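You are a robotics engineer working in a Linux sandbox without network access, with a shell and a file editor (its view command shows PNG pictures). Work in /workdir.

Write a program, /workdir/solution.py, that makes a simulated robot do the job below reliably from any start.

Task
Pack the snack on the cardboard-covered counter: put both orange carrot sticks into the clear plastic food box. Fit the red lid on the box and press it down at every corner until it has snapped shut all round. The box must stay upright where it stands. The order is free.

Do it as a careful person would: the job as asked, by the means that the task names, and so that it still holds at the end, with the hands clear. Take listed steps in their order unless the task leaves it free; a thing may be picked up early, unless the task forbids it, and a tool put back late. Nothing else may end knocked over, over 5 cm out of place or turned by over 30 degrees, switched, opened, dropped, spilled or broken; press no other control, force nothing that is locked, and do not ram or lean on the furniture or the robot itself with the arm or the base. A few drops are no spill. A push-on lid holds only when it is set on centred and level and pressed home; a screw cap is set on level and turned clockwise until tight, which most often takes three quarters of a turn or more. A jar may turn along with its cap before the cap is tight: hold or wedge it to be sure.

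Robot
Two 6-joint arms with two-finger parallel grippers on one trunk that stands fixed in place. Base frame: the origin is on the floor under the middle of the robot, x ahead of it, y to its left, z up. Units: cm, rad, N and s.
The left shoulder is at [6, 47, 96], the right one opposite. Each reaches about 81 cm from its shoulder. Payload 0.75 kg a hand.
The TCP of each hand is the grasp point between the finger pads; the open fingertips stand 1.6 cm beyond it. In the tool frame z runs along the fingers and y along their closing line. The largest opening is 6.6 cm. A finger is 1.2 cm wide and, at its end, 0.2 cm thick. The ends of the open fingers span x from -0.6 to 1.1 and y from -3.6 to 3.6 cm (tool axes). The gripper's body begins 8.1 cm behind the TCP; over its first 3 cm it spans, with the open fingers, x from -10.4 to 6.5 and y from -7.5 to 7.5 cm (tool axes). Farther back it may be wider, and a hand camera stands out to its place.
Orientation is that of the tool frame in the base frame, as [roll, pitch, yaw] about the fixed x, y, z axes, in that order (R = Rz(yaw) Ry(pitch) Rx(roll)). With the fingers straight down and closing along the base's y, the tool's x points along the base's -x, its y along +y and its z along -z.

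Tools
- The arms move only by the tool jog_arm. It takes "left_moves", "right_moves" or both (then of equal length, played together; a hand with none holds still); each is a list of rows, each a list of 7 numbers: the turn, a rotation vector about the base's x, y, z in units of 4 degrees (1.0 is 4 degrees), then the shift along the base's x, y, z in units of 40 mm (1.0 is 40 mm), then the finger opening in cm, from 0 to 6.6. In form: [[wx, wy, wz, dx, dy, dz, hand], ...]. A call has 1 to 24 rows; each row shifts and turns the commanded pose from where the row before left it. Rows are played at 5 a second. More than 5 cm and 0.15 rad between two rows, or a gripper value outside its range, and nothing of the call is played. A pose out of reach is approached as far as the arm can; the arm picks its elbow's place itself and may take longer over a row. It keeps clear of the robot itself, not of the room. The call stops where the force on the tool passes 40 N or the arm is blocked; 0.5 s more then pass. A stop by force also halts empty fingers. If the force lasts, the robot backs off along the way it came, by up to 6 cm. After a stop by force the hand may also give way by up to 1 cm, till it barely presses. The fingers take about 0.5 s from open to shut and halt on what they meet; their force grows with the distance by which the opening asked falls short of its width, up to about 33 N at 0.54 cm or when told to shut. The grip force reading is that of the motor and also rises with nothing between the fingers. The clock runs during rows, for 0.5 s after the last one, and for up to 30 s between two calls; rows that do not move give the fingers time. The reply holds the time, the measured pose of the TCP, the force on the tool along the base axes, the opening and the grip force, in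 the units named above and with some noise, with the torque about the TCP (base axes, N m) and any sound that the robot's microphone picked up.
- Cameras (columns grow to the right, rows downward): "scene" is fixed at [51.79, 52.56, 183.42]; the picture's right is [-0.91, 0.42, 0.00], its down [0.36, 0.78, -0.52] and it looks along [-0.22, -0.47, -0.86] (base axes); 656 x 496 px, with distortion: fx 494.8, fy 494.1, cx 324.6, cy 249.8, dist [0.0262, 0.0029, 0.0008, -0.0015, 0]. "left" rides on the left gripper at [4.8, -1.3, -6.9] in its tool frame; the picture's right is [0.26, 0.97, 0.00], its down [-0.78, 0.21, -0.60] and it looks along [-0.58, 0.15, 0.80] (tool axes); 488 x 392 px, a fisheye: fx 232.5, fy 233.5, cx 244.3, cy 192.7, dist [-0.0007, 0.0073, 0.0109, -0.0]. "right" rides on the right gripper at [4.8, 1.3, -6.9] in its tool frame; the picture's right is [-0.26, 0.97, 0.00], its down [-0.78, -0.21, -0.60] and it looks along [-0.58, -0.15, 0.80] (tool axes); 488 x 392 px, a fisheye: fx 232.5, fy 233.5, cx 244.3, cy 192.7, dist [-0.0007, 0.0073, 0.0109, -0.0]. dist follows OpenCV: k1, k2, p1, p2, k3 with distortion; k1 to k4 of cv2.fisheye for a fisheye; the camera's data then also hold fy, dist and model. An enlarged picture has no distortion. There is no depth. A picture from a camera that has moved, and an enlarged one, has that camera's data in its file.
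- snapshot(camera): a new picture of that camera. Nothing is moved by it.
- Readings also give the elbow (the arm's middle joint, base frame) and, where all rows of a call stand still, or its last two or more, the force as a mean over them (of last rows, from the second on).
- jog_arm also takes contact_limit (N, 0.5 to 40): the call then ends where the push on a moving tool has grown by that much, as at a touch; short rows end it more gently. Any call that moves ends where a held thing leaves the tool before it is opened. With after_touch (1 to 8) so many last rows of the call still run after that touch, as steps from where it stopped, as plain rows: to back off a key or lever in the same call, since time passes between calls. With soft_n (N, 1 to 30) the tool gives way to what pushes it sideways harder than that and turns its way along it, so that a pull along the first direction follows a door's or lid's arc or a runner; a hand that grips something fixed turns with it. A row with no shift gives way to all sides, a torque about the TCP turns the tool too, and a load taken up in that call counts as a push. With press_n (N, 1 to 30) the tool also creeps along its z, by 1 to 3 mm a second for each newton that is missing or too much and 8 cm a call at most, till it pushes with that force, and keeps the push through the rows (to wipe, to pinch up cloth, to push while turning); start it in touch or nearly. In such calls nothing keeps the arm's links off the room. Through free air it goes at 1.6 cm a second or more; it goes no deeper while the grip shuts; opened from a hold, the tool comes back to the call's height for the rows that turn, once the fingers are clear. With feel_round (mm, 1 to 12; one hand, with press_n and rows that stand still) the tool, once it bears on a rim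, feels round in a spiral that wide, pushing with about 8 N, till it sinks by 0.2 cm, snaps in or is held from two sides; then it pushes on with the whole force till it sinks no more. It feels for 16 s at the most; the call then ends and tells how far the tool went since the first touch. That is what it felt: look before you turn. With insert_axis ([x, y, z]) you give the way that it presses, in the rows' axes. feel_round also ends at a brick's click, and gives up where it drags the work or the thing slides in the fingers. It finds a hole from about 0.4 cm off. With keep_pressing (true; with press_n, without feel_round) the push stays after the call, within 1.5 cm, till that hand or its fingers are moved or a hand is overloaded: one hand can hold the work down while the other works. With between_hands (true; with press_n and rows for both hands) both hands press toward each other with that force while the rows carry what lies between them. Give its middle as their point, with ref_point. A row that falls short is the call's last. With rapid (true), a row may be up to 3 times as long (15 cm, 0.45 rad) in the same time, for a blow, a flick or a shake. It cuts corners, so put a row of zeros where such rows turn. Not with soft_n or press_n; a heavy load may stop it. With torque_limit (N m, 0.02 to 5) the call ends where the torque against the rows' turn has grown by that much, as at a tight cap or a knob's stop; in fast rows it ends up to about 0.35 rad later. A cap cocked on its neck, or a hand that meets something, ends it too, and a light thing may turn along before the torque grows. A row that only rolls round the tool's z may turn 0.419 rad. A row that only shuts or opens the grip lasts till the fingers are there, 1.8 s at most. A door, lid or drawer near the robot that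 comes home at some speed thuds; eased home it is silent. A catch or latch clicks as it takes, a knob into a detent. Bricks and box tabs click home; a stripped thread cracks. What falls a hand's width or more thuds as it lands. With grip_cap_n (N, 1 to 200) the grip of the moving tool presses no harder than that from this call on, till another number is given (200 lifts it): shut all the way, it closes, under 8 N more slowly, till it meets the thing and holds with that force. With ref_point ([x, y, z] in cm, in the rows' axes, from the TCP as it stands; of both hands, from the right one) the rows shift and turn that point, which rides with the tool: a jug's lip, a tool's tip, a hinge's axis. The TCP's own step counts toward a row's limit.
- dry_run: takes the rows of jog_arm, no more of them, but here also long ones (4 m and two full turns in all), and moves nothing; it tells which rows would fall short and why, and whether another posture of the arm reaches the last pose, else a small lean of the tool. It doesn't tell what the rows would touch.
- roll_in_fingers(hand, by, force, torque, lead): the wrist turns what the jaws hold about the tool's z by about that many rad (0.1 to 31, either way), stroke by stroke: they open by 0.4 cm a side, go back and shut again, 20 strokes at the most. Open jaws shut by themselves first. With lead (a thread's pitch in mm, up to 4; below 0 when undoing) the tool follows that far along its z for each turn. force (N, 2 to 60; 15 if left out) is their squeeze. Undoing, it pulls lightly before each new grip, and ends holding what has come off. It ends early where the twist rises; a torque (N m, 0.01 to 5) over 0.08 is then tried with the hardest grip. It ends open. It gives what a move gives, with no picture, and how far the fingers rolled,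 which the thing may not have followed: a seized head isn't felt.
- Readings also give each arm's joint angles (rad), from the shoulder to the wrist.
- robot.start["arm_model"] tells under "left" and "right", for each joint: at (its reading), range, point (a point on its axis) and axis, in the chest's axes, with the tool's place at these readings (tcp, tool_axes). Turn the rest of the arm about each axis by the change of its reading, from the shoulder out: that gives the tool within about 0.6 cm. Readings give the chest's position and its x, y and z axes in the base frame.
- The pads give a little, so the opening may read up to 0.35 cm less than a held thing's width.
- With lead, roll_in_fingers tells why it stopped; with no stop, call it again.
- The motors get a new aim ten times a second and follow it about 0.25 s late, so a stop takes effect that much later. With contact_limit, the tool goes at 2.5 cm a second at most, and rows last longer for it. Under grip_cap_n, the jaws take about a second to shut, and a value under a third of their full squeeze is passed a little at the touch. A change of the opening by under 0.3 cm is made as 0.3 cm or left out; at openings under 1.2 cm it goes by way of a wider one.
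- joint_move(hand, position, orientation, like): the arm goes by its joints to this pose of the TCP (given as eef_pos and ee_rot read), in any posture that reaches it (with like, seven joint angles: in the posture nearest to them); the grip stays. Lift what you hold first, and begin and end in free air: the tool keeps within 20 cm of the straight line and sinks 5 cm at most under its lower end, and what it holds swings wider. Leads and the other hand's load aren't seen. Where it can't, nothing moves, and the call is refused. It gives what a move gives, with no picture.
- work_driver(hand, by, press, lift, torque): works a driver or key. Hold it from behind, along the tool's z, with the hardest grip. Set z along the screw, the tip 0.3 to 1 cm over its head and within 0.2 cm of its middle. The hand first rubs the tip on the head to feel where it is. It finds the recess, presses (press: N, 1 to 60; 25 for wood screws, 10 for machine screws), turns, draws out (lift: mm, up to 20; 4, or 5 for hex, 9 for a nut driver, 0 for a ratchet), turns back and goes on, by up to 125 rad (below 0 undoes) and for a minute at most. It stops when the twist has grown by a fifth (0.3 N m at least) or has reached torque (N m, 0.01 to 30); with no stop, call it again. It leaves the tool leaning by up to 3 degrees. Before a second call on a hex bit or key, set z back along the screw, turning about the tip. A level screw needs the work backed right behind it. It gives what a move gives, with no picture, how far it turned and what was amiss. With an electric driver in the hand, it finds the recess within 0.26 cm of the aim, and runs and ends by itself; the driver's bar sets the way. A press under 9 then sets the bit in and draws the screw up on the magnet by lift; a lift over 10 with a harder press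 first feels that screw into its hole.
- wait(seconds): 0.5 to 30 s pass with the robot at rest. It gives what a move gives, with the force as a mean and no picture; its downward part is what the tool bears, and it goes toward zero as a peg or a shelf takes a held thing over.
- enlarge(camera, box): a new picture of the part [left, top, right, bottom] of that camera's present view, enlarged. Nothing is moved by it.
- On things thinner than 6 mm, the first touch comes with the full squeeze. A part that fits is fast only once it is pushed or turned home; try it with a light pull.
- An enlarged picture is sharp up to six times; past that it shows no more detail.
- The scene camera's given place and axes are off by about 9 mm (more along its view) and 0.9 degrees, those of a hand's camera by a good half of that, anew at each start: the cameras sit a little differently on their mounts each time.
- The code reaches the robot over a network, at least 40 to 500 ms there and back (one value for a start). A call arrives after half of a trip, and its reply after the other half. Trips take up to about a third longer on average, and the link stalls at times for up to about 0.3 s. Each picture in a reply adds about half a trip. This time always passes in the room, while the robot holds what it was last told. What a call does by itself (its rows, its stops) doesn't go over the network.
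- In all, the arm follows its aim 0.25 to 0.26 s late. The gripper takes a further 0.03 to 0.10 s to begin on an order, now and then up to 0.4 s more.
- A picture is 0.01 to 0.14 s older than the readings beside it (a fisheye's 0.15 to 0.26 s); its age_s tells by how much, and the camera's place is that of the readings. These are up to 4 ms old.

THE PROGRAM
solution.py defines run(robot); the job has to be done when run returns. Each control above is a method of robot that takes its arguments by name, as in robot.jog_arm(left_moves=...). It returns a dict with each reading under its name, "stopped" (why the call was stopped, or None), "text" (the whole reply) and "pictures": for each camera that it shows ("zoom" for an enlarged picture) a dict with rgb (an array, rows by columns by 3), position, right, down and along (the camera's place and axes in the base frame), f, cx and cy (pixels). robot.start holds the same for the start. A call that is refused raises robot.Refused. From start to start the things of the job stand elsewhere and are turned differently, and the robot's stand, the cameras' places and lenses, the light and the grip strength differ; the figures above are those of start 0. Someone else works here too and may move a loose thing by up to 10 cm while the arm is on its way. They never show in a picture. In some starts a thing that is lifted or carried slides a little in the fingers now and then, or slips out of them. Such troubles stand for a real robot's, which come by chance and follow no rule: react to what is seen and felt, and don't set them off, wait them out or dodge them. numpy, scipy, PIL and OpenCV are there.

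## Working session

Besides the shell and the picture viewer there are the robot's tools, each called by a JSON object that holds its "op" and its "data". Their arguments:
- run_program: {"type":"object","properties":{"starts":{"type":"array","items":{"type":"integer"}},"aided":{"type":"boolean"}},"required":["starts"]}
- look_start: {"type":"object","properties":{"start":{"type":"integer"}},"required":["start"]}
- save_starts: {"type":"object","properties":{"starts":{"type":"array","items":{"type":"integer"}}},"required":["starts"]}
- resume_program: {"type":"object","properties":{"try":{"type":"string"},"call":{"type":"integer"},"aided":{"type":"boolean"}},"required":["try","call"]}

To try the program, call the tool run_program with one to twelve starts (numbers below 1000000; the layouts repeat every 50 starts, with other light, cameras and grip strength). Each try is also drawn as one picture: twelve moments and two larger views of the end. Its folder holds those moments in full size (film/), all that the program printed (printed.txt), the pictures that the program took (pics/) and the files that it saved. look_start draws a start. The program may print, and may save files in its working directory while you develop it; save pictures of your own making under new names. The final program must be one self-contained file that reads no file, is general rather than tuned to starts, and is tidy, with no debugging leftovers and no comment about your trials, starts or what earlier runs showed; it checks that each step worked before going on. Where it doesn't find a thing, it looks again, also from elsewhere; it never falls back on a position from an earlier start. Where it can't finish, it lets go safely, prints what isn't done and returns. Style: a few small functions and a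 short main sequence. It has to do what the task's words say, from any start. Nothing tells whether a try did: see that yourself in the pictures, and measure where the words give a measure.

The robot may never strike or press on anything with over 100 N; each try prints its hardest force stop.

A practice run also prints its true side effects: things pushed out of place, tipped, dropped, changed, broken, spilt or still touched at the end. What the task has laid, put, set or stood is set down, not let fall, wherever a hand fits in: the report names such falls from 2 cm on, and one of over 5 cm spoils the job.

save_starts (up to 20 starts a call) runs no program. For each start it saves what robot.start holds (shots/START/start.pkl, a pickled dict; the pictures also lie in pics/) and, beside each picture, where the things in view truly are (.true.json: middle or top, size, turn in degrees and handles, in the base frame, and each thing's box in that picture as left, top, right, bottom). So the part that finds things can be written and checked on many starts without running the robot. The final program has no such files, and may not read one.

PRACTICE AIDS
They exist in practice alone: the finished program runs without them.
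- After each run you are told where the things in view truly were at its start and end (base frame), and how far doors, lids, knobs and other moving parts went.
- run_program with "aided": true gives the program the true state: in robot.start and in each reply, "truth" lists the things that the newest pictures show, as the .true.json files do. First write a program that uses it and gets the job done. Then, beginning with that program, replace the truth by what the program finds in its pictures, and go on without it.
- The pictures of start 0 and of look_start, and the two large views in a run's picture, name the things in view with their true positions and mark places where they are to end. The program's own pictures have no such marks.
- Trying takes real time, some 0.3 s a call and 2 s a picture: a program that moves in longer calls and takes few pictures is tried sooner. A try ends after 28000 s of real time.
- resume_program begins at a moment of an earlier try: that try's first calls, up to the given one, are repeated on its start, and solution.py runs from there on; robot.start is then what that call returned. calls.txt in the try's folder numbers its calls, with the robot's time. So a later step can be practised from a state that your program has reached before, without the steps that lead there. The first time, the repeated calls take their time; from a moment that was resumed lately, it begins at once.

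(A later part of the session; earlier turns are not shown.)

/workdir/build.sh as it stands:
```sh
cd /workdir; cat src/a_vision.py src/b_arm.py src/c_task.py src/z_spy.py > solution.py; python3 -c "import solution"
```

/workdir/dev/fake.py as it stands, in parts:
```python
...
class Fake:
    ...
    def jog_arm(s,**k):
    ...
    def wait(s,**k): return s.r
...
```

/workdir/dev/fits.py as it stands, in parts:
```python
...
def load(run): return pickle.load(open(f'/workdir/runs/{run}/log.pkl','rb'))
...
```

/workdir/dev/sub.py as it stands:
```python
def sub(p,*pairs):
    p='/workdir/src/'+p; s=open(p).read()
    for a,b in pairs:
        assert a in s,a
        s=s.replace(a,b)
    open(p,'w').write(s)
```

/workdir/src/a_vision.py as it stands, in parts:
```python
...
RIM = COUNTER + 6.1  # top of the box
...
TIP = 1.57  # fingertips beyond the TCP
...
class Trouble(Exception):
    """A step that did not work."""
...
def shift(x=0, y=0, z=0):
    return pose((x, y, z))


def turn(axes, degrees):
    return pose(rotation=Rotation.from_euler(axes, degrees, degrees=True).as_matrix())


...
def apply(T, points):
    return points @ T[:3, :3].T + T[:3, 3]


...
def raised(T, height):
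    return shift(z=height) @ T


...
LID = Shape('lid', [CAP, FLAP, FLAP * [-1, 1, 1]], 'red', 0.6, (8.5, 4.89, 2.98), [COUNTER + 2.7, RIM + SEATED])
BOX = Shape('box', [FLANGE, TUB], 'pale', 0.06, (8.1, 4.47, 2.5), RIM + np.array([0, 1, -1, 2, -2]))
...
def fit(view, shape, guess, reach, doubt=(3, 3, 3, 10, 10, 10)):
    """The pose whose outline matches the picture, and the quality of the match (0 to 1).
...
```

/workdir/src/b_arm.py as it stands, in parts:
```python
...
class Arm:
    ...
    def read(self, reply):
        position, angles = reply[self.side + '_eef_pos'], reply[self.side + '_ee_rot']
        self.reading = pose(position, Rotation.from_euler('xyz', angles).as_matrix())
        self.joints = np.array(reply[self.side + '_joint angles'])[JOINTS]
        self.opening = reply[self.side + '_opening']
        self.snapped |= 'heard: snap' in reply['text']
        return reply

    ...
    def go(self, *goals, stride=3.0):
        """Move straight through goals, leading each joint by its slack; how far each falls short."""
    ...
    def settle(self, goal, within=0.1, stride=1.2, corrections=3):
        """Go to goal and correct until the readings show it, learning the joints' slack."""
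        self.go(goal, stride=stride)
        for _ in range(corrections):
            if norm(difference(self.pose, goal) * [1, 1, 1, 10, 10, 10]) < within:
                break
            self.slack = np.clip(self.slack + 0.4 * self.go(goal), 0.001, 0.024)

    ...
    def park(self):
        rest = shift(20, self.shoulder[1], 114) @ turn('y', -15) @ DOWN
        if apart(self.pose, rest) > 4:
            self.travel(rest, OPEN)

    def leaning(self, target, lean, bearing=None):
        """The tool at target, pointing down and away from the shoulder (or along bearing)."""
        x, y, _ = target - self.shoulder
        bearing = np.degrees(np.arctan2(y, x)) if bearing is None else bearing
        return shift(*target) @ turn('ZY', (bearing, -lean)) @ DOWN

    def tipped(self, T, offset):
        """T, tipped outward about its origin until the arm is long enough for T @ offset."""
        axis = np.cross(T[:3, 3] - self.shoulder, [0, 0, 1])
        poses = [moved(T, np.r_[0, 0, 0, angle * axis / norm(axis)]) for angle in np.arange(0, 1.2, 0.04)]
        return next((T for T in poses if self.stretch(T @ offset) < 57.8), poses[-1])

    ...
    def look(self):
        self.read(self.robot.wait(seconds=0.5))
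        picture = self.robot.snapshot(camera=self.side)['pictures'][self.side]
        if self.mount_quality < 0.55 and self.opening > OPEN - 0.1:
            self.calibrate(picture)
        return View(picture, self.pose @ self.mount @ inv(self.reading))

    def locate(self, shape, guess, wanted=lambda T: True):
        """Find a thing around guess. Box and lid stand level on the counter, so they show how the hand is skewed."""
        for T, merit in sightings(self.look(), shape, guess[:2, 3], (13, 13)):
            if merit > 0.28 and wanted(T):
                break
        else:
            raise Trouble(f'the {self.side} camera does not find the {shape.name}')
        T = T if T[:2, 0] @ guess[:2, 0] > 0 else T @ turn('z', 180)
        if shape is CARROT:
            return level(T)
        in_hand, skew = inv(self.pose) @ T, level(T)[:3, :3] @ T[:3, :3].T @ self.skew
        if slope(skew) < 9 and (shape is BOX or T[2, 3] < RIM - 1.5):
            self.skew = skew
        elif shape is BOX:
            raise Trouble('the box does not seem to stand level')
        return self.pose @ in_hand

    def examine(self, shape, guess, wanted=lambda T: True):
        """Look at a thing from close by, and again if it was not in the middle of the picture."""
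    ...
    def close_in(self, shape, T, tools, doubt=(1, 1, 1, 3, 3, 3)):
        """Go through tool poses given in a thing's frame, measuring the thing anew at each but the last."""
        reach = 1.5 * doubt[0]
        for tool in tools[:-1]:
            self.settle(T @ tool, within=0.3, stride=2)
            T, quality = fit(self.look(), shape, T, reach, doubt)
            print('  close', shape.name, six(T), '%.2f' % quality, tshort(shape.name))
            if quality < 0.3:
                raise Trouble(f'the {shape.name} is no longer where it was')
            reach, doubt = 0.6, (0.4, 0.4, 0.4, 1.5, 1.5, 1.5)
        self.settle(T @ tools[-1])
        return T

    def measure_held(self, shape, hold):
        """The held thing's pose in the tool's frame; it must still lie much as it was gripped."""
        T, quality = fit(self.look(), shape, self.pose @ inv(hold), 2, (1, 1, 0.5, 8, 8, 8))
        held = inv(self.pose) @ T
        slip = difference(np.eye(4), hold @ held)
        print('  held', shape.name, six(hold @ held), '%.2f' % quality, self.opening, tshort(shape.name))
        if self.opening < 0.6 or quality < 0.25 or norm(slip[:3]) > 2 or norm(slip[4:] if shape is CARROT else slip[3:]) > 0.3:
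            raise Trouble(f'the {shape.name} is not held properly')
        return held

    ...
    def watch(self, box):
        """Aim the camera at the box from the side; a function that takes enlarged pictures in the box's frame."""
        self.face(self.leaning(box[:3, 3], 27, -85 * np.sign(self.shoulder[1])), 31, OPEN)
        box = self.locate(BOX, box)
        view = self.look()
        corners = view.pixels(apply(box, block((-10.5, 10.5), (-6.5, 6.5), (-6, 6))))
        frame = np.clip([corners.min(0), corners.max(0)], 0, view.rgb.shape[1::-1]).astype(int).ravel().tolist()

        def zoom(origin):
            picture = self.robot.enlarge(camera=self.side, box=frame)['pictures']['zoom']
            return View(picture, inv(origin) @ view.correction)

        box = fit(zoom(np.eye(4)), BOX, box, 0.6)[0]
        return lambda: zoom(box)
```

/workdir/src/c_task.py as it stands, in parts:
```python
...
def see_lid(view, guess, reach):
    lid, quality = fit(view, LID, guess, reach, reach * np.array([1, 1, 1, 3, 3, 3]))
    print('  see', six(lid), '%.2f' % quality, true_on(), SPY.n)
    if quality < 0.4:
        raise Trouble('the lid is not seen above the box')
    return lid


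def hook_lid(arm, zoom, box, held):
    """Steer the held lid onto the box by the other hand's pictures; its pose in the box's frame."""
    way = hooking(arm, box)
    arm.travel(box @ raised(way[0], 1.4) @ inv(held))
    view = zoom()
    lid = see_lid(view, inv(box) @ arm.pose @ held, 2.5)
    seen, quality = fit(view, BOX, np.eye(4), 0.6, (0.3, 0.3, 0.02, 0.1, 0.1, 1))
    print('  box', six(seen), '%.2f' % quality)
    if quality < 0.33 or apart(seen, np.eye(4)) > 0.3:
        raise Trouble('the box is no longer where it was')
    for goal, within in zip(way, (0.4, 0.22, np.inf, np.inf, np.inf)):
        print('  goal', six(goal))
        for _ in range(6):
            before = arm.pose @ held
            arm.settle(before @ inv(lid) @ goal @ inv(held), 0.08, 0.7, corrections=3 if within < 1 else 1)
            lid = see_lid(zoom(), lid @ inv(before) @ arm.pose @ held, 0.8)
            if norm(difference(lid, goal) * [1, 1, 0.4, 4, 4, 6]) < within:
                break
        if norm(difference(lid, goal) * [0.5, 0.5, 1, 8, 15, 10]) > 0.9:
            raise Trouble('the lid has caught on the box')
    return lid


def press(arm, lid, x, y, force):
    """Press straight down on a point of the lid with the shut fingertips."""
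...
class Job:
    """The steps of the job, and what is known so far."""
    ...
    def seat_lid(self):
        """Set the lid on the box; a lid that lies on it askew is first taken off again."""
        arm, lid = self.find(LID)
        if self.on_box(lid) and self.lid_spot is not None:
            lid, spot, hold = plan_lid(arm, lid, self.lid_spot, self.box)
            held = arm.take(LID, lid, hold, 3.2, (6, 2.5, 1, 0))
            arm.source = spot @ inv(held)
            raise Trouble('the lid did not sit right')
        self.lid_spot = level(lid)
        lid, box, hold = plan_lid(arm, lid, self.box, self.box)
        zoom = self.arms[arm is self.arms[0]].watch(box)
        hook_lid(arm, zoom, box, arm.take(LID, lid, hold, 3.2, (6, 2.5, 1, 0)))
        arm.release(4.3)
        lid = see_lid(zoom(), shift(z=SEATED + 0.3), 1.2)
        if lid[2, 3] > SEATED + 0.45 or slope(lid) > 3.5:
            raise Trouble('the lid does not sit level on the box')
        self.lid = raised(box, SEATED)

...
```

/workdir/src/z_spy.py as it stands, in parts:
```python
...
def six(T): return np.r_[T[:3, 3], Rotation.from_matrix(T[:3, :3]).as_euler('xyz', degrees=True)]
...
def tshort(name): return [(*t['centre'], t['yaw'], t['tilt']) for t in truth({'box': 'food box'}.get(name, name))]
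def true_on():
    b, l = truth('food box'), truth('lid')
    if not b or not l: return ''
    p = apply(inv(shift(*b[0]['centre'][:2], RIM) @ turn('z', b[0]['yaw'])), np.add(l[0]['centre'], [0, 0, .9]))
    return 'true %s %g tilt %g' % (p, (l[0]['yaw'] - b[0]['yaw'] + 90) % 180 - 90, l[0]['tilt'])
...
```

View /workdir/v/a.png

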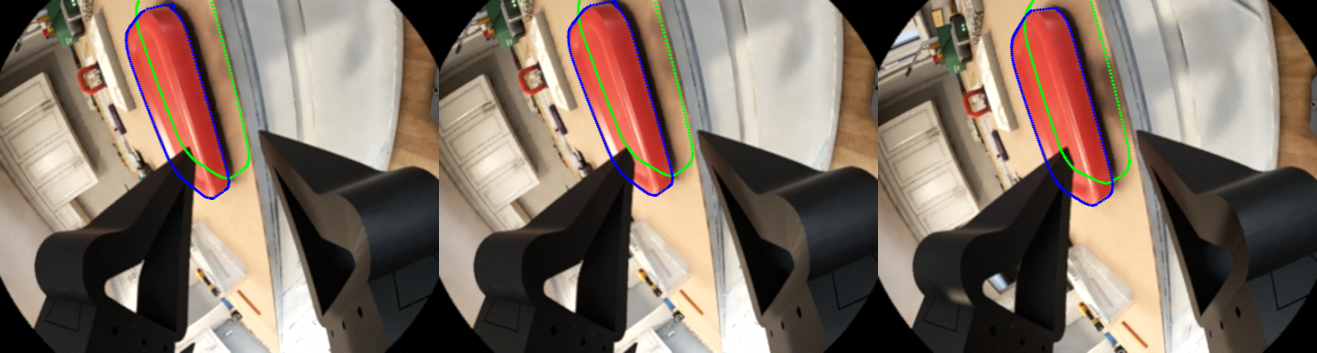

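```bash
cd /workdir/dev; python3 - <<'E'
from sub import sub
sub('b_arm.py',("merit > 0.28","merit > 0.4"),("self.mount_quality < 0.55","self.mount_quality < 0.5"),
("        reach = 1.5 * doubt[0]\n","        reach, least = (0.75, 0.3) if shape is BOX else (3, 0.4)\n"),("if quality < 0.3:","if quality < least:"),
("quality < 0.25 or","quality < 0.4 or"),
("        box = fit(zoom(np.eye(4)), BOX, box, 0.6)[0]\n","""        box, quality = fit(zoom(np.eye(4)), BOX, box, 0.8)
        print('  watch', six(box), '%.2f' % quality)
        if quality < 0.5:
            raise Trouble(f'the {self.side} camera does not see the box clearly')
"""))
sub('c_task.py',("if quality < 0.4:\n        raise Trouble('the lid is not seen","if quality < 0.5:\n        raise Trouble('the lid is not seen"),("quality < 0.33 or","quality < 0.3 or"),("(6, 2.5, 1, 0))\n            arm.source","(7, 2.5, 1, 0))\n            arm.source"),("hold, 3.2, (6, 2.5, 1, 0)))","hold, 3.2, (7, 2.5, 1, 0)))"))
E
cat > exp_press.py <<'E'

def _run(robot):
    import glob, os
    now = robot.start
    for f in glob.glob('/workdir/runs/02*/log.pkl'):
        pass
    first = pickle.load(open('/workdir/runs/%s/log.pkl' % RUN, 'rb'))[0][3]
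    robot.start = first
    job = Job(robot)
    r = robot.wait(seconds=0.5)
    for a in job.arms: a.read(r)
    job.arms[0].park()
    arm = job.arms[1]
    t = [x for x in first['truth'] if x['name'] == 'food box'][0]
    lid = arm.examine(LID, shift(*t['centre'][:2], RIM + 1) @ turn('z', t['yaw']))
    print('! lid', six(lid), true_on())
    lid = press(arm, lid, 0, 0, 8); print('! after centre', true_on(), arm.snapped, tshort('food box'))
    if not arm.snapped:
        tip = shift(-1, 0, -TIP)
        tool = arm.tipped(arm.leaning(apply(lid, np.array([0, 0, 0])), 15), tip) @ tip
        arm.settle(raised(tool, 0.4))
        r = arm.read(robot.jog_arm(right_moves=[[0, 0, 0, 0, 0, 0, 0]] * 12, press_n=12, insert_axis=[0, 0, -1], feel_round=6))
        print('! after feel', true_on(), arm.snapped, tshort('food box'), r['stopped'], r['text'][-400:].replace('\n', ' / ') if 0 else '')
        arm.go(raised(arm.pose, 5), stride=1.5); print('! lifted', true_on())
E
cd ..; cat > mk.sh <<'E'
# mk.sh exp RUN
(cat src/a_vision.py src/b_arm.py src/c_task.py src/z_spy.py; echo "RUN = '$2'"; cat dev/$1.py) > solution.py
E
sh mk.sh exp_press 021_start1; tail -8 runs/021_start1/calls.txt | cut -c1-100; sed -n '54,60p' runs/021_start1/calls.txt | cut -c1-100
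```

```text
145 235.5 s jog_arm
146 236.6 s jog_arm
147 236.8 s enlarge
148 238.5 s jog_arm
149 240.6 s jog_arm
150 240.7 s enlarge
151 244.3 s jog_arm
152 247.9 s jog_arm
54 101.0 s enlarge
55 102.7 s jog_arm
56 104.8 s jog_arm
57 105.0 s enlarge
58 108.4 s jog_arm
59 112.0 s jog_arm
60 112.1 s snapshot
```

{"op": "resume_program", "data": {"try": "021_start1", "call": 56, "aided": true}}

```text
start 1: the program ran to its end; ended at 153 s after 21 calls; force stops 0; side effects: none; picture: runs/022_start1/film.png
truly, at the start (base frame, cm): carrot stick middle [46.5, 24.6, 92.0], turned -7.0 degrees; food box middle [41.2, -4.4, 94.5], turned -169.0 degrees; carrot stick middle [39.8, 17.6, 92.0], turned 127.0 degrees; lid middle [36.0, -27.0, 93.3], turned -90.0 degrees; battery pack middle [56.9, 1.0, 94.1], turned -90.0 degrees; outer right hinge screw middle [59.7, 13.6, 94.6], slid to 0.0 (shut 0.0, open 1.2); inner right hinge screw middle [59.7, 18.4, 94.6], slid to 0.0 (shut 0.0, open 1.2); right door hinge middle [61.8, 16.0, 93.8], slid to -0.0 (shut 0.0, open 0.8)
truly, at the end (base frame, cm): carrot stick middle [46.5, 24.6, 92.0], turned -7.0 degrees; food box middle [41.9, -6.2, 94.5], turned -166.0 degrees; carrot stick middle [39.8, 17.6, 92.0], turned 127.0 degrees; lid middle [41.9, -6.2, 97.4], turned -166.0 degrees; battery pack middle [56.9, 1.0, 94.1], turned -90.0 degrees; outer right hinge screw middle [59.7, 13.6, 94.6], slid to 0.0 (shut 0.0, open 1.2); cordless driver trigger middle [68.1, -1.8, 94.1], slid to -0.0 (shut 0.0, open 0.8); cordless driver middle [67.1, -0.8, 94.1], turned -90.0 degrees; right door hinge middle [61.8, 16.0, 93.8], slid to -0.0 (shut 0.0, open 0.8); inner right hinge screw middle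 [59.7, 18.4, 94.6], slid to 0.0 (shut 0.0, open 1.2); driver bit middle [72.5, -9.1, 94.1], turned to -0.0 degrees (shut 0.0, open 360.0); driver direction switch middle [76.1, 0.0, 94.4], turned to 0.0 degrees (shut 0.0, open 50.0); quartz offcut middle [67.0, -35.0, 92.5], turned -93.0 degrees; laser distance meter middle [85.0, -2.0, 92.8], turned -82.0 degrees; hinged cabinet door middle [69.0, 29.0, 92.4], turned -90.0 degrees
truly, parts that move: outer right hinge screw slides from 0 (shut) to 12 (open) mm: 0 at the start, 0 to 0 on the way, 0 at the end; inner right hinge screw slides from 0 (shut) to 12 (open) mm: 0 at the start, 0 to 0 on the way, 0 at the end; right door hinge slides from 0 (shut) to 8 (open) mm: -0 at the start, -0 to -0 on the way, -0 at the end; cordless driver trigger slides from 0 (shut) to 8 (open) mm: -0 at the start, -0 to -0 on the way, -0 at the end; driver bit turns from 0 (shut) to 360 (open) degrees: -0 at the start, -0 to -0 on the way, -0 at the end; driver direction switch turns from 0 (shut) to 50 (open) degrees: 0 at the start, 0 to 0 on the way, 0 at the end; suction lifter pump slides from 0 (shut) to 12 (open) mm: -0 at the start, -0 to -0 on the way, -0 at the end
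! lid [  41.27   -4.88   98.54    0.79   -5.13 -166.94] true [-0.1   0.02  1.3 ] -1 tilt 4
! after centre true [0.  0.  0.9] 0 tilt 0 False [(41.7, -4.9, 94.5, -166.0, 0)]
! after feel true [-0.   0.   0.7] 0 tilt 0 True [(42.2, -5.9, 94.5, -166.0, 0)] None 
! lifted true [0.  0.  0.7] 0 tilt 0
```

```bash
cd /workdir; sh mk.sh exp_press 020_start1
```

```text
(no output)
```

{"op": "resume_program", "data": {"try": "020_start1", "call": 160, "aided": true}}

```text
start 1: the program ran to its end; ended at 342 s after 19 calls; force stops 0; side effects: none; picture: runs/023_start1/film.png
truly, at the start (base frame, cm): carrot stick middle [46.5, 24.6, 92.0], turned -7.0 degrees; food box middle [41.2, -4.4, 94.5], turned -169.0 degrees; carrot stick middle [39.8, 17.6, 92.0], turned 127.0 degrees; lid middle [36.0, -27.0, 93.3], turned -90.0 degrees; battery pack middle [56.9, 1.0, 94.1], turned -90.0 degrees; outer right hinge screw middle [59.7, 13.6, 94.6], slid to 0.0 (shut 0.0, open 1.2); inner right hinge screw middle [59.7, 18.4, 94.6], slid to 0.0 (shut 0.0, open 1.2); right door hinge middle [61.8, 16.0, 93.8], slid to -0.0 (shut 0.0, open 0.8)
truly, at the end (base frame, cm): carrot stick middle [42.8, -8.0, 93.5], turned 21.0 degrees; food box middle [42.1, -6.9, 94.5], turned -169.0 degrees; carrot stick middle [41.4, -8.6, 92.4], turned 9.0 degrees; lid middle [41.7, -5.4, 98.0], turned -168.0 degrees; battery pack middle [56.9, 1.0, 94.1], turned -90.0 degrees; outer right hinge screw middle [59.7, 13.6, 94.6], slid to 0.0 (shut 0.0, open 1.2); cordless driver trigger middle [68.1, -1.8, 94.1], slid to -0.0 (shut 0.0, open 0.8); cordless driver middle [67.1, -0.8, 94.1], turned -90.0 degrees; right door hinge middle [61.8, 16.0, 93.8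], slid to -0.0 (shut 0.0, open 0.8); inner right hinge screw middle [59.7, 18.4, 94.6], slid to 0.0 (shut 0.0, open 1.2); driver bit middle [72.5, -9.1, 94.1], turned to -0.0 degrees (shut 0.0, open 360.0); driver direction switch middle [76.1, 0.0, 94.4], turned to 0.0 degrees (shut 0.0, open 50.0); quartz offcut middle [67.0, -35.0, 92.5], turned -93.0 degrees; hinged cabinet door middle [69.0, 29.0, 92.4], turned -90.0 degrees; laser distance meter middle [85.0, -2.0, 92.8], turned -82.0 degrees
truly, parts that move: outer right hinge screw slides from 0 (shut) to 12 (open) mm: 0 at the start, 0 to 0 on the way, 0 at the end; inner right hinge screw slides from 0 (shut) to 12 (open) mm: 0 at the start, 0 to 0 on the way, 0 at the end; right door hinge slides from 0 (shut) to 8 (open) mm: -0 at the start, -0 to -0 on the way, -0 at the end; cordless driver trigger slides from 0 (shut) to 8 (open) mm: -0 at the start, -0 to -0 on the way, -0 at the end; driver bit turns from 0 (shut) to 360 (open) degrees: -0 at the start, -0 to -0 on the way, -0 at the end; driver direction switch turns from 0 (shut) to 50 (open) degrees: 0 at the start, 0 to 0 on the way, 0 at the end; suction lifter pump slides from 0 (shut) to 12 (open) mm: -0 at the start, -0 to -0 on the way, -0 at the end
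! lid [  41.09   -3.82   98.64    9.5    -1.96 -168.74] true [-0.1  -0.49  1.4 ] 1 tilt 10
! after centre true [ 0.   -0.51  1.4 ] 1 tilt 10 False [(41.7, -4.6, 94.5, -169.0, 0)]
! after feel true [ 0.01 -1.53  1.3 ] 1 tilt 12 False [(42.4, -6.6, 94.5, -169.0, 0)] None 
! lifted true [ 0.11 -1.55  1.3 ] 1 tilt 12
```

```bash
cd /workdir; sh mk.sh exp_press 021_start8
```

```text
(no output)
```

{"op": "resume_program", "data": {"try": "021_start8", "call": 60, "aided": true}}

```text
start 8: the program ran to its end; ended at 203 s after 24 calls; force stops 0; side effects: food box/cap is still touched; picture: runs/024_start8/film.png
truly, at the start (base frame, cm): carrot stick middle [43.1, 30.5, 92.0], turned -96.0 degrees; food box middle [37.7, 1.9, 94.5], turned -136.0 degrees; carrot stick middle [26.9, 31.1, 92.0], turned 132.0 degrees; countertop sample middle [38.0, -58.5, 94.5], turned -90.0 degrees; countertop sample middle [38.0, -58.6, 92.5], turned -92.0 degrees; battery pack middle [51.9, 11.0, 94.1], turned -90.0 degrees; countertop sample middle [38.1, -71.1, 94.5], turned -90.0 degrees; outer right hinge screw middle [54.7, 23.6, 94.6], slid to 0.0 (shut 0.0, open 1.2); countertop sample middle [38.1, -71.2, 92.5], turned -87.0 degrees; inner right hinge screw middle [54.7, 28.4, 94.6], slid to 0.0 (shut 0.0, open 1.2); right door hinge middle [56.8, 26.0, 93.8], slid to -0.0 (shut 0.0, open 0.8); lid middle [31.0, -17.0, 93.3], turned -90.0 degrees; quartz offcut middle [62.0, -49.0, 92.5], turned -87.0 degrees; cordless driver trigger middle [63.1, 8.2, 94.1], slid to -0.0 (shut 0.0, open 0.8); countertop sample middle [38.1, -83.3, 94.5], turned -92.0 degrees; cordless driver middle [62.2, 9.3, 94.1], turned -90.0 degrees
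truly, at the end (base frame, cm): carrot stick middle [43.1, 30.5, 92.0], turned -96.0 degrees; food box middle [38.1, 2.7, 94.5], turned -134.0 degrees; carrot stick middle [26.9, 31.1, 92.0], turned 132.0 degrees; lid middle [37.9, 2.8, 98.2], turned -133.0 degrees; battery pack middle [51.9, 11.0, 94.1], turned -90.0 degrees; cordless driver trigger middle [63.1, 8.2, 94.1], slid to -0.0 (shut 0.0, open 0.8); outer right hinge screw middle [54.7, 23.6, 94.6], slid to 0.0 (shut 0.0, open 1.2); cordless driver middle [62.2, 9.3, 94.1], turned -90.0 degrees; right door hinge middle [56.8, 26.0, 93.8], slid to -0.0 (shut 0.0, open 0.8); inner right hinge screw middle [54.7, 28.4, 94.6], slid to 0.0 (shut 0.0, open 1.2); driver bit middle [67.5, 0.9, 94.1], turned to -0.0 degrees (shut 0.0, open 360.0); driver direction switch middle [71.1, 10.0, 94.4], turned to 0.0 degrees (shut 0.0, open 50.0); quartz offcut middle [62.0, -25.0, 92.5], turned -93.0 degrees; distance meter clear button middle [79.5, 11.8, 94.4], slid to -0.0 (shut 0.0, open 0.3); distance meter measure button middle [79.8, 9.2, 94.4], slid to -0.0 (shut 0.0, open 0.3); laser distance meter middle [80.0, 8.0, 92.8], turned -82.0 degrees
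truly, parts that move: outer right hinge screw slides from 0 (shut) to 12 (open) mm: 0 at the start, 0 to 0 on the way, 0 at the end; inner right hinge screw slides from 0 (shut) to 12 (open) mm: 0 at the start, 0 to 0 on the way, 0 at the end; right door hinge slides from 0 (shut) to 8 (open) mm: -0 at the start, -0 to -0 on the way, -0 at the end; cordless driver trigger slides from 0 (shut) to 8 (open) mm: -0 at the start, -0 to -0 on the way, -0 at the end; left door hinge slides from 0 (shut) to 8 (open) mm: -0 at the start, -0 to -0 on the way, -0 at the end; driver bit turns from 0 (shut) to 360 (open) degrees: -0 at the start, -0 to -0 on the way, -0 at the end; driver direction switch turns from 0 (shut) to 50 (open) degrees: 0 at the start, 0 to 0 on the way, 0 at the end; suction lifter pump slides from 0 (shut) to 12 (open) mm: -0 at the start, -0 to -0 on the way, -0 at the end
! lid [  37.79    2.48   99.2     5.16    2.89 -134.64] true [ 0.07 -0.21  1.5 ] 0 tilt 7
! after centre true [ 0.14 -0.14  1.5 ] 0 tilt 7 False [(38.5, 2.0, 94.5, -135.0, 0)]
! after feel true [ 0.07 -0.21  1.4 ] 1 tilt 7 False [(38.2, 2.9, 94.5, -134.0, 0)] None 
! lifted true [ 0.07 -0.21  1.5 ] 1 tilt 7
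```

```bash
cd /workdir; ls; ls runs | tail -8; wc -l src/*.py; cat build.sh; cat src/z_spy.py
```

```text
build.sh
dev
mk.sh
pics
runs
shots
solution.py
src
start0
v
021_start16
021_start26
021_start5
021_start8
021_start9
022_start1
023_start1
024_start8
  282 src/a_vision.py
  286 src/b_arm.py
  298 src/c_task.py
   42 src/z_spy.py
  908 total
cd /workdir; cat src/a_vision.py src/b_arm.py src/c_task.py src/z_spy.py > solution.py; python3 -c "import solution"


# ---- development harness
import pickle, sys, re, traceback, time
np.set_printoptions(precision=2, suppress=True, linewidth=220)
LOG = []
def six(T): return np.r_[T[:3, 3], Rotation.from_matrix(T[:3, :3]).as_euler('xyz', degrees=True)]
class Spy:
    def __init__(s, robot): s.robot = robot; s.start = robot.start; s.Refused = robot.Refused; s.last = robot.start; s.n = 0; s.t = 0; s.seen = {}; LOG.append(('call', 'start', {}, robot.start)); global SPY; SPY = s
    def __getattr__(s, name):
        def call(**k):
            r = getattr(s.robot, name)(**k); s.n += 1; s.last = r; s.t = r.get('t', s.t); LOG.append(('call', name, k, r))
            extra = [l for l in r['text'].split('\n') if l and not re.match(r'(t:|left|right|chest|stops so|picture|truth)', l)]
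            if extra and name not in ('snapshot', 'enlarge'): print('   >>', s.n, r['t'], extra)
            return r
        return call
def truth(name):
    return [x for x in SPY.last.get('truth', []) if x['name'] == name]
def tpose(t, shape): return shift(*t['centre'][:2], t['centre'][2] + t['size'][2] / 2) @ turn('z', t['yaw'])
def tshort(name): return [(*t['centre'], t['yaw'], t['tilt']) for t in truth({'box': 'food box'}.get(name, name))]
def true_on():
    b, l = truth('food box'), truth('lid')
    if not b or not l: return ''
    p = apply(inv(shift(*b[0]['centre'][:2], RIM) @ turn('z', b[0]['yaw'])), np.add(l[0]['centre'], [0, 0, .9]))
    return 'true %s %g tilt %g' % (p, (l[0]['yaw'] - b[0]['yaw'] + 90) % 180 - 90, l[0]['tilt'])
_fit = fit
def fit(view, shape, guess, reach, doubt=(3, 3, 3, 10, 10, 10)):
    T, q = _fit(view, shape, guess, reach, doubt)
    LOG.append(('fit', shape.colour, dict(pictures=[view.picture], poses=[view.pose.copy()], guess=guess, reach=reach, doubt=doubt, n=SPY.n, truth=SPY.last.get('truth')), (T, q)))
    return T, q
_run = run
def run(robot):
    out = sys.stdout; sys.stdout = open('out.txt', 'w')
    try: _run(Spy(robot))
    except Exception: traceback.print_exc(file=sys.stdout); print('CRASH', file=out)
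    finally:
        pickle.dump(LOG, open('log.pkl', 'wb')); sys.stdout.close(); sys.stdout = out
        print(''.join(l for l in open('out.txt') if l.startswith('!')), end='')
MODE = 'lid'
if MODE == 'lid':
    def _pack(self): self.witness, self.box = self.find(BOX); return True
    Job.pack_stick = _pack; Job.shut_lid = lambda self: None
```

```bash
cd /workdir; cat src/c_task.py
```

```text
# ---------------------------------------------------------------- plans

FLOOR = -5.95  # inside bottom of the box, from its rim


def room_around(box, points):
    """How far points keep from the box."""
    p = apply(inv(box), points)
    return np.maximum(outside(p, *BOX.size), p[:, 2])


def room_within(p):
    """How far points in the box's frame that reach into it keep from its walls."""
    wall = outside(p, 7.55, 3.95, 2) - 0.09 * np.minimum(p[:, 2], 0)
    return np.maximum(-wall, p[:, 2] + 0.5 * np.maximum(wall - 1.5, 0))


def plan_stick(arm, stick, box, goal, filled, fixed_hold=None):
    """The tool in the stick's frame and the stick in the frame of a box at goal, so as to lay it as low as can be."""
    def poses(x, ends):
        along, roll, pitch, u, v, height, *angles = x
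        hold = (shift(along, 0, 0.02 * abs(roll) + 0.008 * abs(pitch) - 0.85) @ turn('XYZ', (roll, pitch, ends[0]))
                @ DOWN @ shift(-0.5, 0, -TIP))
        laid = shift(u, v, FLOOR + 0.55 + height) @ turn('ZYX', np.add(angles, [ends[1], 0, 0])) @ shift(z=0.55)
        return hold if fixed_hold is None else fixed_hold, laid

    def misfit(x, ends):
        hold, laid = poses(x, ends)
        pick, place = stick @ hold, goal @ laid @ hold
        body = apply(pick, BODY)
        taking = np.r_[57.6 - arm.stretch(pick), 4 - abs(x[0]), 2.8 - abs(x[2]) / 10, room_around(box, apply(pick, HAND)) - 1,
                       body[:, 2] - COUNTER - np.clip(body[:, 0] - stick[0, 3] + 6, 2, 6)]
        laying = np.r_[57.9 - arm.stretch(place), 59.6 - arm.stretch(raised(place, 6 - x[5])), 3.5 - x[5],
                       room_within(apply(laid @ hold, HAND)) - 0.7, room_within(apply(laid, STICK[::5])) - 0.6,
                       apply(laid @ hold, HAND)[:, 2] - FLOOR - 1.1 * filled, apply(laid, STICK[::5])[:, 2] - FLOOR + 0.1]
        return np.r_[x / scales, 10 * np.minimum(np.r_[taking * (fixed_hold is None), laying], 0)]

    scales, plans = np.array([4, 5, 30, 2, 2, 0.4, 15, 25, 25]), []
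    for ends in product((0, 180) if fixed_hold is None else [0], (0, 180)):
        result = least_squares(misfit, 0.1 * scales, method='lm', x_scale=scales, max_nfev=600, args=[ends])
        hold, laid = poses(result.x, ends)
        joints, misses = zip(arm.posture(stick @ hold), arm.posture(goal @ laid @ hold))
        if max(misses) < 0.6 and result.fun[len(scales):].min() > -8:
            plans.append((result.cost + 10 * sum(misses) + 0.2 * sum(q[5] ** 2 for q in joints), hold, laid))
            print('  stick plan %.1f' % plans[-1][0], result.x, result.fun[9:].min() / 10)
    if not plans:
        raise Trouble(f'the {arm.side} arm finds no way to lay the carrot stick in the box')
    return min(plans, key=lambda plan: plan[0])[1:]


def lid_hold(swing, along, flip):
    """The tool in the lid's frame, pinching its -y side between the rim's top and the skirt's lower edge."""
    return (shift(along, -3.7, 0) @ turn('x', 53) @ DOWN @ shift(0, -0.95, 0.55 - 0.5 * abs(np.sin(np.radians(swing))))
            @ turn('YZ', (swing, flip)) @ shift(-0.5, 0, -TIP))


def hooking(arm, box):
    """The lid's way onto the box, in the box's frame: tilted, it is hooked over one end, then over the far side."""
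    end = np.sign(apply(inv(box), arm.shoulder)[0])
    stages = [(0.6, 0.8, 4.6, 10, 5), (0.6, 0.8, 3, 10, 5), (-0.1, 0.8, 3, 10, 5), (-0.5, 0.8, 2, 10, 0),
              (-0.45, -0.35, 1.9, 8, 0)]
    return [shift(end * x, y, z) @ turn('xy', (-tilt, end * dip)) for x, y, z, tilt, dip in stages]


def plan_lid(arm, lid, goal, box):
    """The plainest way to move the lid to goal: both poses, turned end for end as needed, and the hold."""
    ways = product((0, 10, -10, 20, -20, 28, -28), (0, 2, -2, 3.5, -3.5), (180, 0), (0, 180), (0, 180))
    ways = sorted(ways, key=lambda way: abs(way[0]) / 5 + abs(way[1]) + (way[2] == 0))
    for straight, (swing, along, flip, *ends) in product((True, False), ways):
        hold, start, end = lid_hold(swing, along, flip), lid @ turn('z', ends[0]), goal @ turn('z', ends[1])
        over = end @ hooking(arm, end)[0] @ hold
        tools = [start @ hold @ shift(z=-5), start @ hold, raised(start @ hold, 9), raised(over, 3), over, end @ hold]
        if (max(map(arm.stretch, tools)) < 58.2 and all(room_around(box, apply(T, BODY)).min() > 2 for T in tools)
                and all(map(arm.follows, [tools] if straight else [tools[:2], tools[3:]]))):
            print('  lid plan', swing, along, flip, ends, straight)
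            return start, end, hold
    raise Trouble(f'the {arm.side} arm finds no way to hold the lid')


# ---------------------------------------------------------------- steps

def sticks_in(view, box):
    """The orange area in the box, counted in carrot sticks."""
    orange, cells = view.plan('orange', raised(box, FLOOR + 0.6)[:3, 3], (9, 9))
    return np.sum((orange > 0.5) & (outside(apply(inv(box), cells), *BOX.size) < 0)) * CELL ** 2 / 14


def lay_stick(arm, stick, box, filled):
    """Pick up a carrot stick and lay it on the bottom of the box."""
    hold, laid = plan_stick(arm, stick, box, box, filled)
    hold = inv(arm.take(CARROT, stick, hold, 2.8, (8, 2.5, 0)))
    aim = pose(box[:3, 3], (box @ laid @ hold)[:3, :3])
    arm.face(min((aim @ shift(-2, aside) for aside in (10, -10)), key=arm.distance), 24)
    box = arm.locate(BOX, box)
    hold, laid = plan_stick(arm, stick, box, box, filled, inv(arm.measure_held(CARROT, hold)))
    arm.travel(box @ raised(laid @ hold, 9))
    arm.close_in(BOX, box, [raised(laid @ hold, height) for height in (9, 0)], (0.5, 0.5, 0.5, 0.5, 0.5, 0.7))
    print('  laid', arm.opening, tshort('carrot stick'), tshort('food box'))
    if arm.opening < 0.6:
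        raise Trouble('the carrot stick has slipped out of the fingers')
    arm.let_go(2.1)
    print('  opened', tshort('carrot stick'), tshort('food box'))
    arm.go(raised(arm.pose, 8), stride=1.5)


def pass_stick(arm, stick, box):
    """Set a carrot stick down beside the box, where the other arm reaches it; its new pose."""
    x, y, _ = arm.shoulder - box[:3, 3]
    spot = shift(*box[:2, 3], stick[2, 3] + 4.85) @ turn('z', np.degrees(np.arctan2(y, x)) + 90) @ shift(y=-13.5)
    hold, laid = plan_stick(arm, stick, box, spot, False)
    arm.source = spot @ laid @ inv(arm.take(CARROT, stick, hold, 2.8, (8, 2.5, 0)))
    arm.put_back()
    return level(spot @ laid)


def see_lid(view, guess, reach):
    lid, quality = fit(view, LID, guess, reach, reach * np.array([1, 1, 1, 3, 3, 3]))
    print('  see', six(lid), '%.2f' % quality, true_on(), SPY.n)
    if quality < 0.5:
        raise Trouble('the lid is not seen above the box')
    return lid


def hook_lid(arm, zoom, box, held):
    """Steer the held lid onto the box by the other hand's pictures; its pose in the box's frame."""
    way = hooking(arm, box)
    arm.travel(box @ raised(way[0], 1.4) @ inv(held))
    view = zoom()
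    lid = see_lid(view, inv(box) @ arm.pose @ held, 2.5)
    seen, quality = fit(view, BOX, np.eye(4), 0.6, (0.3, 0.3, 0.02, 0.1, 0.1, 1))
    print('  box', six(seen), '%.2f' % quality)
    if quality < 0.3 or apart(seen, np.eye(4)) > 0.3:
        raise Trouble('the box is no longer where it was')
    for goal, within in zip(way, (0.4, 0.22, np.inf, np.inf, np.inf)):
        print('  goal', six(goal))
        for _ in range(6):
            before = arm.pose @ held
            arm.settle(before @ inv(lid) @ goal @ inv(held), 0.08, 0.7, corrections=3 if within < 1 else 1)
            lid = see_lid(zoom(), lid @ inv(before) @ arm.pose @ held, 0.8)
            if norm(difference(lid, goal) * [1, 1, 0.4, 4, 4, 6]) < within:
                break
        if norm(difference(lid, goal) * [0.5, 0.5, 1, 8, 15, 10]) > 0.9:
            raise Trouble('the lid has caught on the box')
    return lid


def press(arm, lid, x, y, force):
    """Press straight down on a point of the lid with the shut fingertips."""
    tip = shift(-1, 0, -TIP)
    tool = arm.tipped(arm.leaning(apply(lid, np.array([x, y, 0])), 15), tip) @ tip
    arm.travel(raised(tool, 5), 0)
    lid = arm.close_in(LID, lid, [raised(inv(lid) @ tool, height) for height in (5, 0.6)])
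    arm.play([np.zeros(6)] * 12, press_n=force, insert_axis=[0, 0, -1])
    print('  pressed', x, y, six(inv(lid) @ arm.pose @ shift(1, 0, TIP)), SPY.last[arm.side + '_force'], tshort('lid'), tshort('food box'))
    arm.go(raised(arm.pose, 5), stride=1.5)
    return lid


class Job:
    """The steps of the job, and what is known so far."""

    def __init__(self, robot):
        self.robot, self.arms = robot, [Arm(robot, 'left'), Arm(robot, 'right')]
        self.box = self.witness = None  # the box, and the arm that last measured it
        self.lid = self.lid_spot = None  # the lid once it is on the box, and where it lay before
        self.stick = None  # the carrot stick whose turn it is
        self.packed = 0

    def call(self, T, *goals):
        """The arm that best reaches T, and the goals too if it can; the other one makes way."""
        arm, other = sorted(self.arms, key=lambda arm: max([arm.distance(T) + 4, *map(arm.distance, goals)]))
        other.park()
        return arm

    def overviews(self):
        """Pictures of the work area: from the fixed camera, then from both hands."""
        for arm in self.arms:
            arm.park()
        yield View(self.robot.snapshot(camera='scene')['pictures']['scene'])
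        for y in (12, -12, 35, -35):
            arm = self.call(shift(y=y))
            arm.face(arm.leaning(np.array([42, y, COUNTER]), 0), 36, OPEN)
            yield arm.look()

    def guesses(self, shape):
        known = self.box if shape is BOX else self.stick if shape is CARROT else None
        if known is not None:
            yield known
        for view in self.overviews():
            yield from [level(T) for T, merit in sightings(view, shape, (42, 4), (22, 46)) if merit > 0.1][:4]

    def find(self, shape, wanted=lambda T: True):
        """Look for a thing and measure it from close by; the arm that did, and the thing's pose."""
        for guess in filter(wanted, self.guesses(shape)):
            try:
                goal = guess if shape is BOX else self.lid_spot if self.on_box(guess) else self.box
                arm = self.call(guess, guess if goal is None else goal)
                print('find', shape.name, six(guess), arm.side, SPY.n, SPY.t)
                if shape is not BOX and arm is not self.witness and not self.on_box(guess):
                    self.box, self.witness = arm.examine(BOX, self.box), arm
                T = arm.examine(shape, guess, wanted)
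                print('  found', six(T), tshort(shape.name), 'skew', six(pose(rotation=arm.skew))[3:])
                return arm, T
            except Trouble as trouble:
                print('!', trouble)
        raise Trouble(f'no {shape.name} is found')

    def on_box(self, T):
        return outside(apply(inv(self.box), T[:3, 3]), *BOX.size) < 0

    def pack_stick(self):
        """Put one carrot stick into the box; True once both are seen in it."""
        self.witness, self.box = self.find(BOX)
        seen = sticks_in(self.witness.look(), self.box)
        print('! sticks seen %.2f' % seen, self.packed, SPY.t)
        if seen > (0.8 if self.packed >= 2 else 1.7):
            return True
        arm, self.stick = self.find(CARROT, lambda T: not self.on_box(T))
        if arm.distance(self.box) > 66.5:
            self.stick = pass_stick(arm, self.stick, self.box)
        else:
            lay_stick(arm, self.stick, self.box, seen > 0.3 or self.packed > 0)
            self.stick, self.packed = None, self.packed + 1
        return False

    def seat_lid(self):
        """Set the lid on the box; a lid that lies on it askew is first taken off again."""
        arm, lid = self.find(LID)
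        if self.on_box(lid) and self.lid_spot is not None:
            lid, spot, hold = plan_lid(arm, lid, self.lid_spot, self.box)
            held = arm.take(LID, lid, hold, 3.2, (7, 2.5, 1, 0))
            arm.source = spot @ inv(held)
            raise Trouble('the lid did not sit right')
        self.lid_spot = level(lid)
        lid, box, hold = plan_lid(arm, lid, self.box, self.box)
        zoom = self.arms[arm is self.arms[0]].watch(box)
        hook_lid(arm, zoom, box, arm.take(LID, lid, hold, 3.2, (7, 2.5, 1, 0)))
        arm.release(4.3)
        lid = see_lid(zoom(), shift(z=SEATED + 0.3), 1.2)
        if lid[2, 3] > SEATED + 0.45 or slope(lid) > 3.5:
            raise Trouble('the lid does not sit level on the box')
        self.lid = raised(box, SEATED)

    def shut_lid(self):
        """Press the lid until it snaps, then at every corner."""
        arm = self.call(self.lid)
        lid = arm.examine(LID, self.lid)
        for force in (12, 18, 25):
            if not arm.snapped:
                lid = press(arm, lid, 0, 0, force)
        if not arm.snapped:
            self.lid = None
            raise Trouble('the lid does not snap')
        for x, y in ((1, 1), (-1, -1), (1, -1), (-1, 1)):
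            lid = press(arm, lid, 5.6 * x, 2.2 * y, 12)

    def close_box(self):
        if self.lid is None:
            self.seat_lid()
        self.shut_lid()
        return True

    def clear(self):
        """Set down what is held and take the hands away."""
        self.witness = None
        for arm in self.arms * 2:
            try:
                if arm.source is not None and arm.opening > 0.6:
                    arm.put_back()
                elif arm.lifted(arm.pose)[2, 3] > arm.pose[2, 3] + 1:
                    arm.go(arm.pose @ shift(z=-4), stride=1.5)
                arm.hull, arm.source = HAND, None
                arm.park()
            except (Trouble, self.robot.Refused) as trouble:
                print('!', trouble)

    def persist(self, step, tries=8):
        """Repeat a step until it tells that it is done."""
        for _ in range(tries):
            try:
                if step():
                    return True
            except (Trouble, self.robot.Refused) as trouble:
                print('!', trouble, SPY.n, SPY.t)
                self.clear()
        return False


def run(robot):
    job = Job(robot)
    if not job.persist(job.pack_stick, 8):
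        print('! Not done: the carrot sticks are not both in the box, and the lid is not on.')
    elif not job.persist(job.close_box, 3):
        print('! Not done: the carrot sticks are in the box, but the lid is not shut.')
    job.clear()
    print('! end', SPY.n, SPY.t)
```

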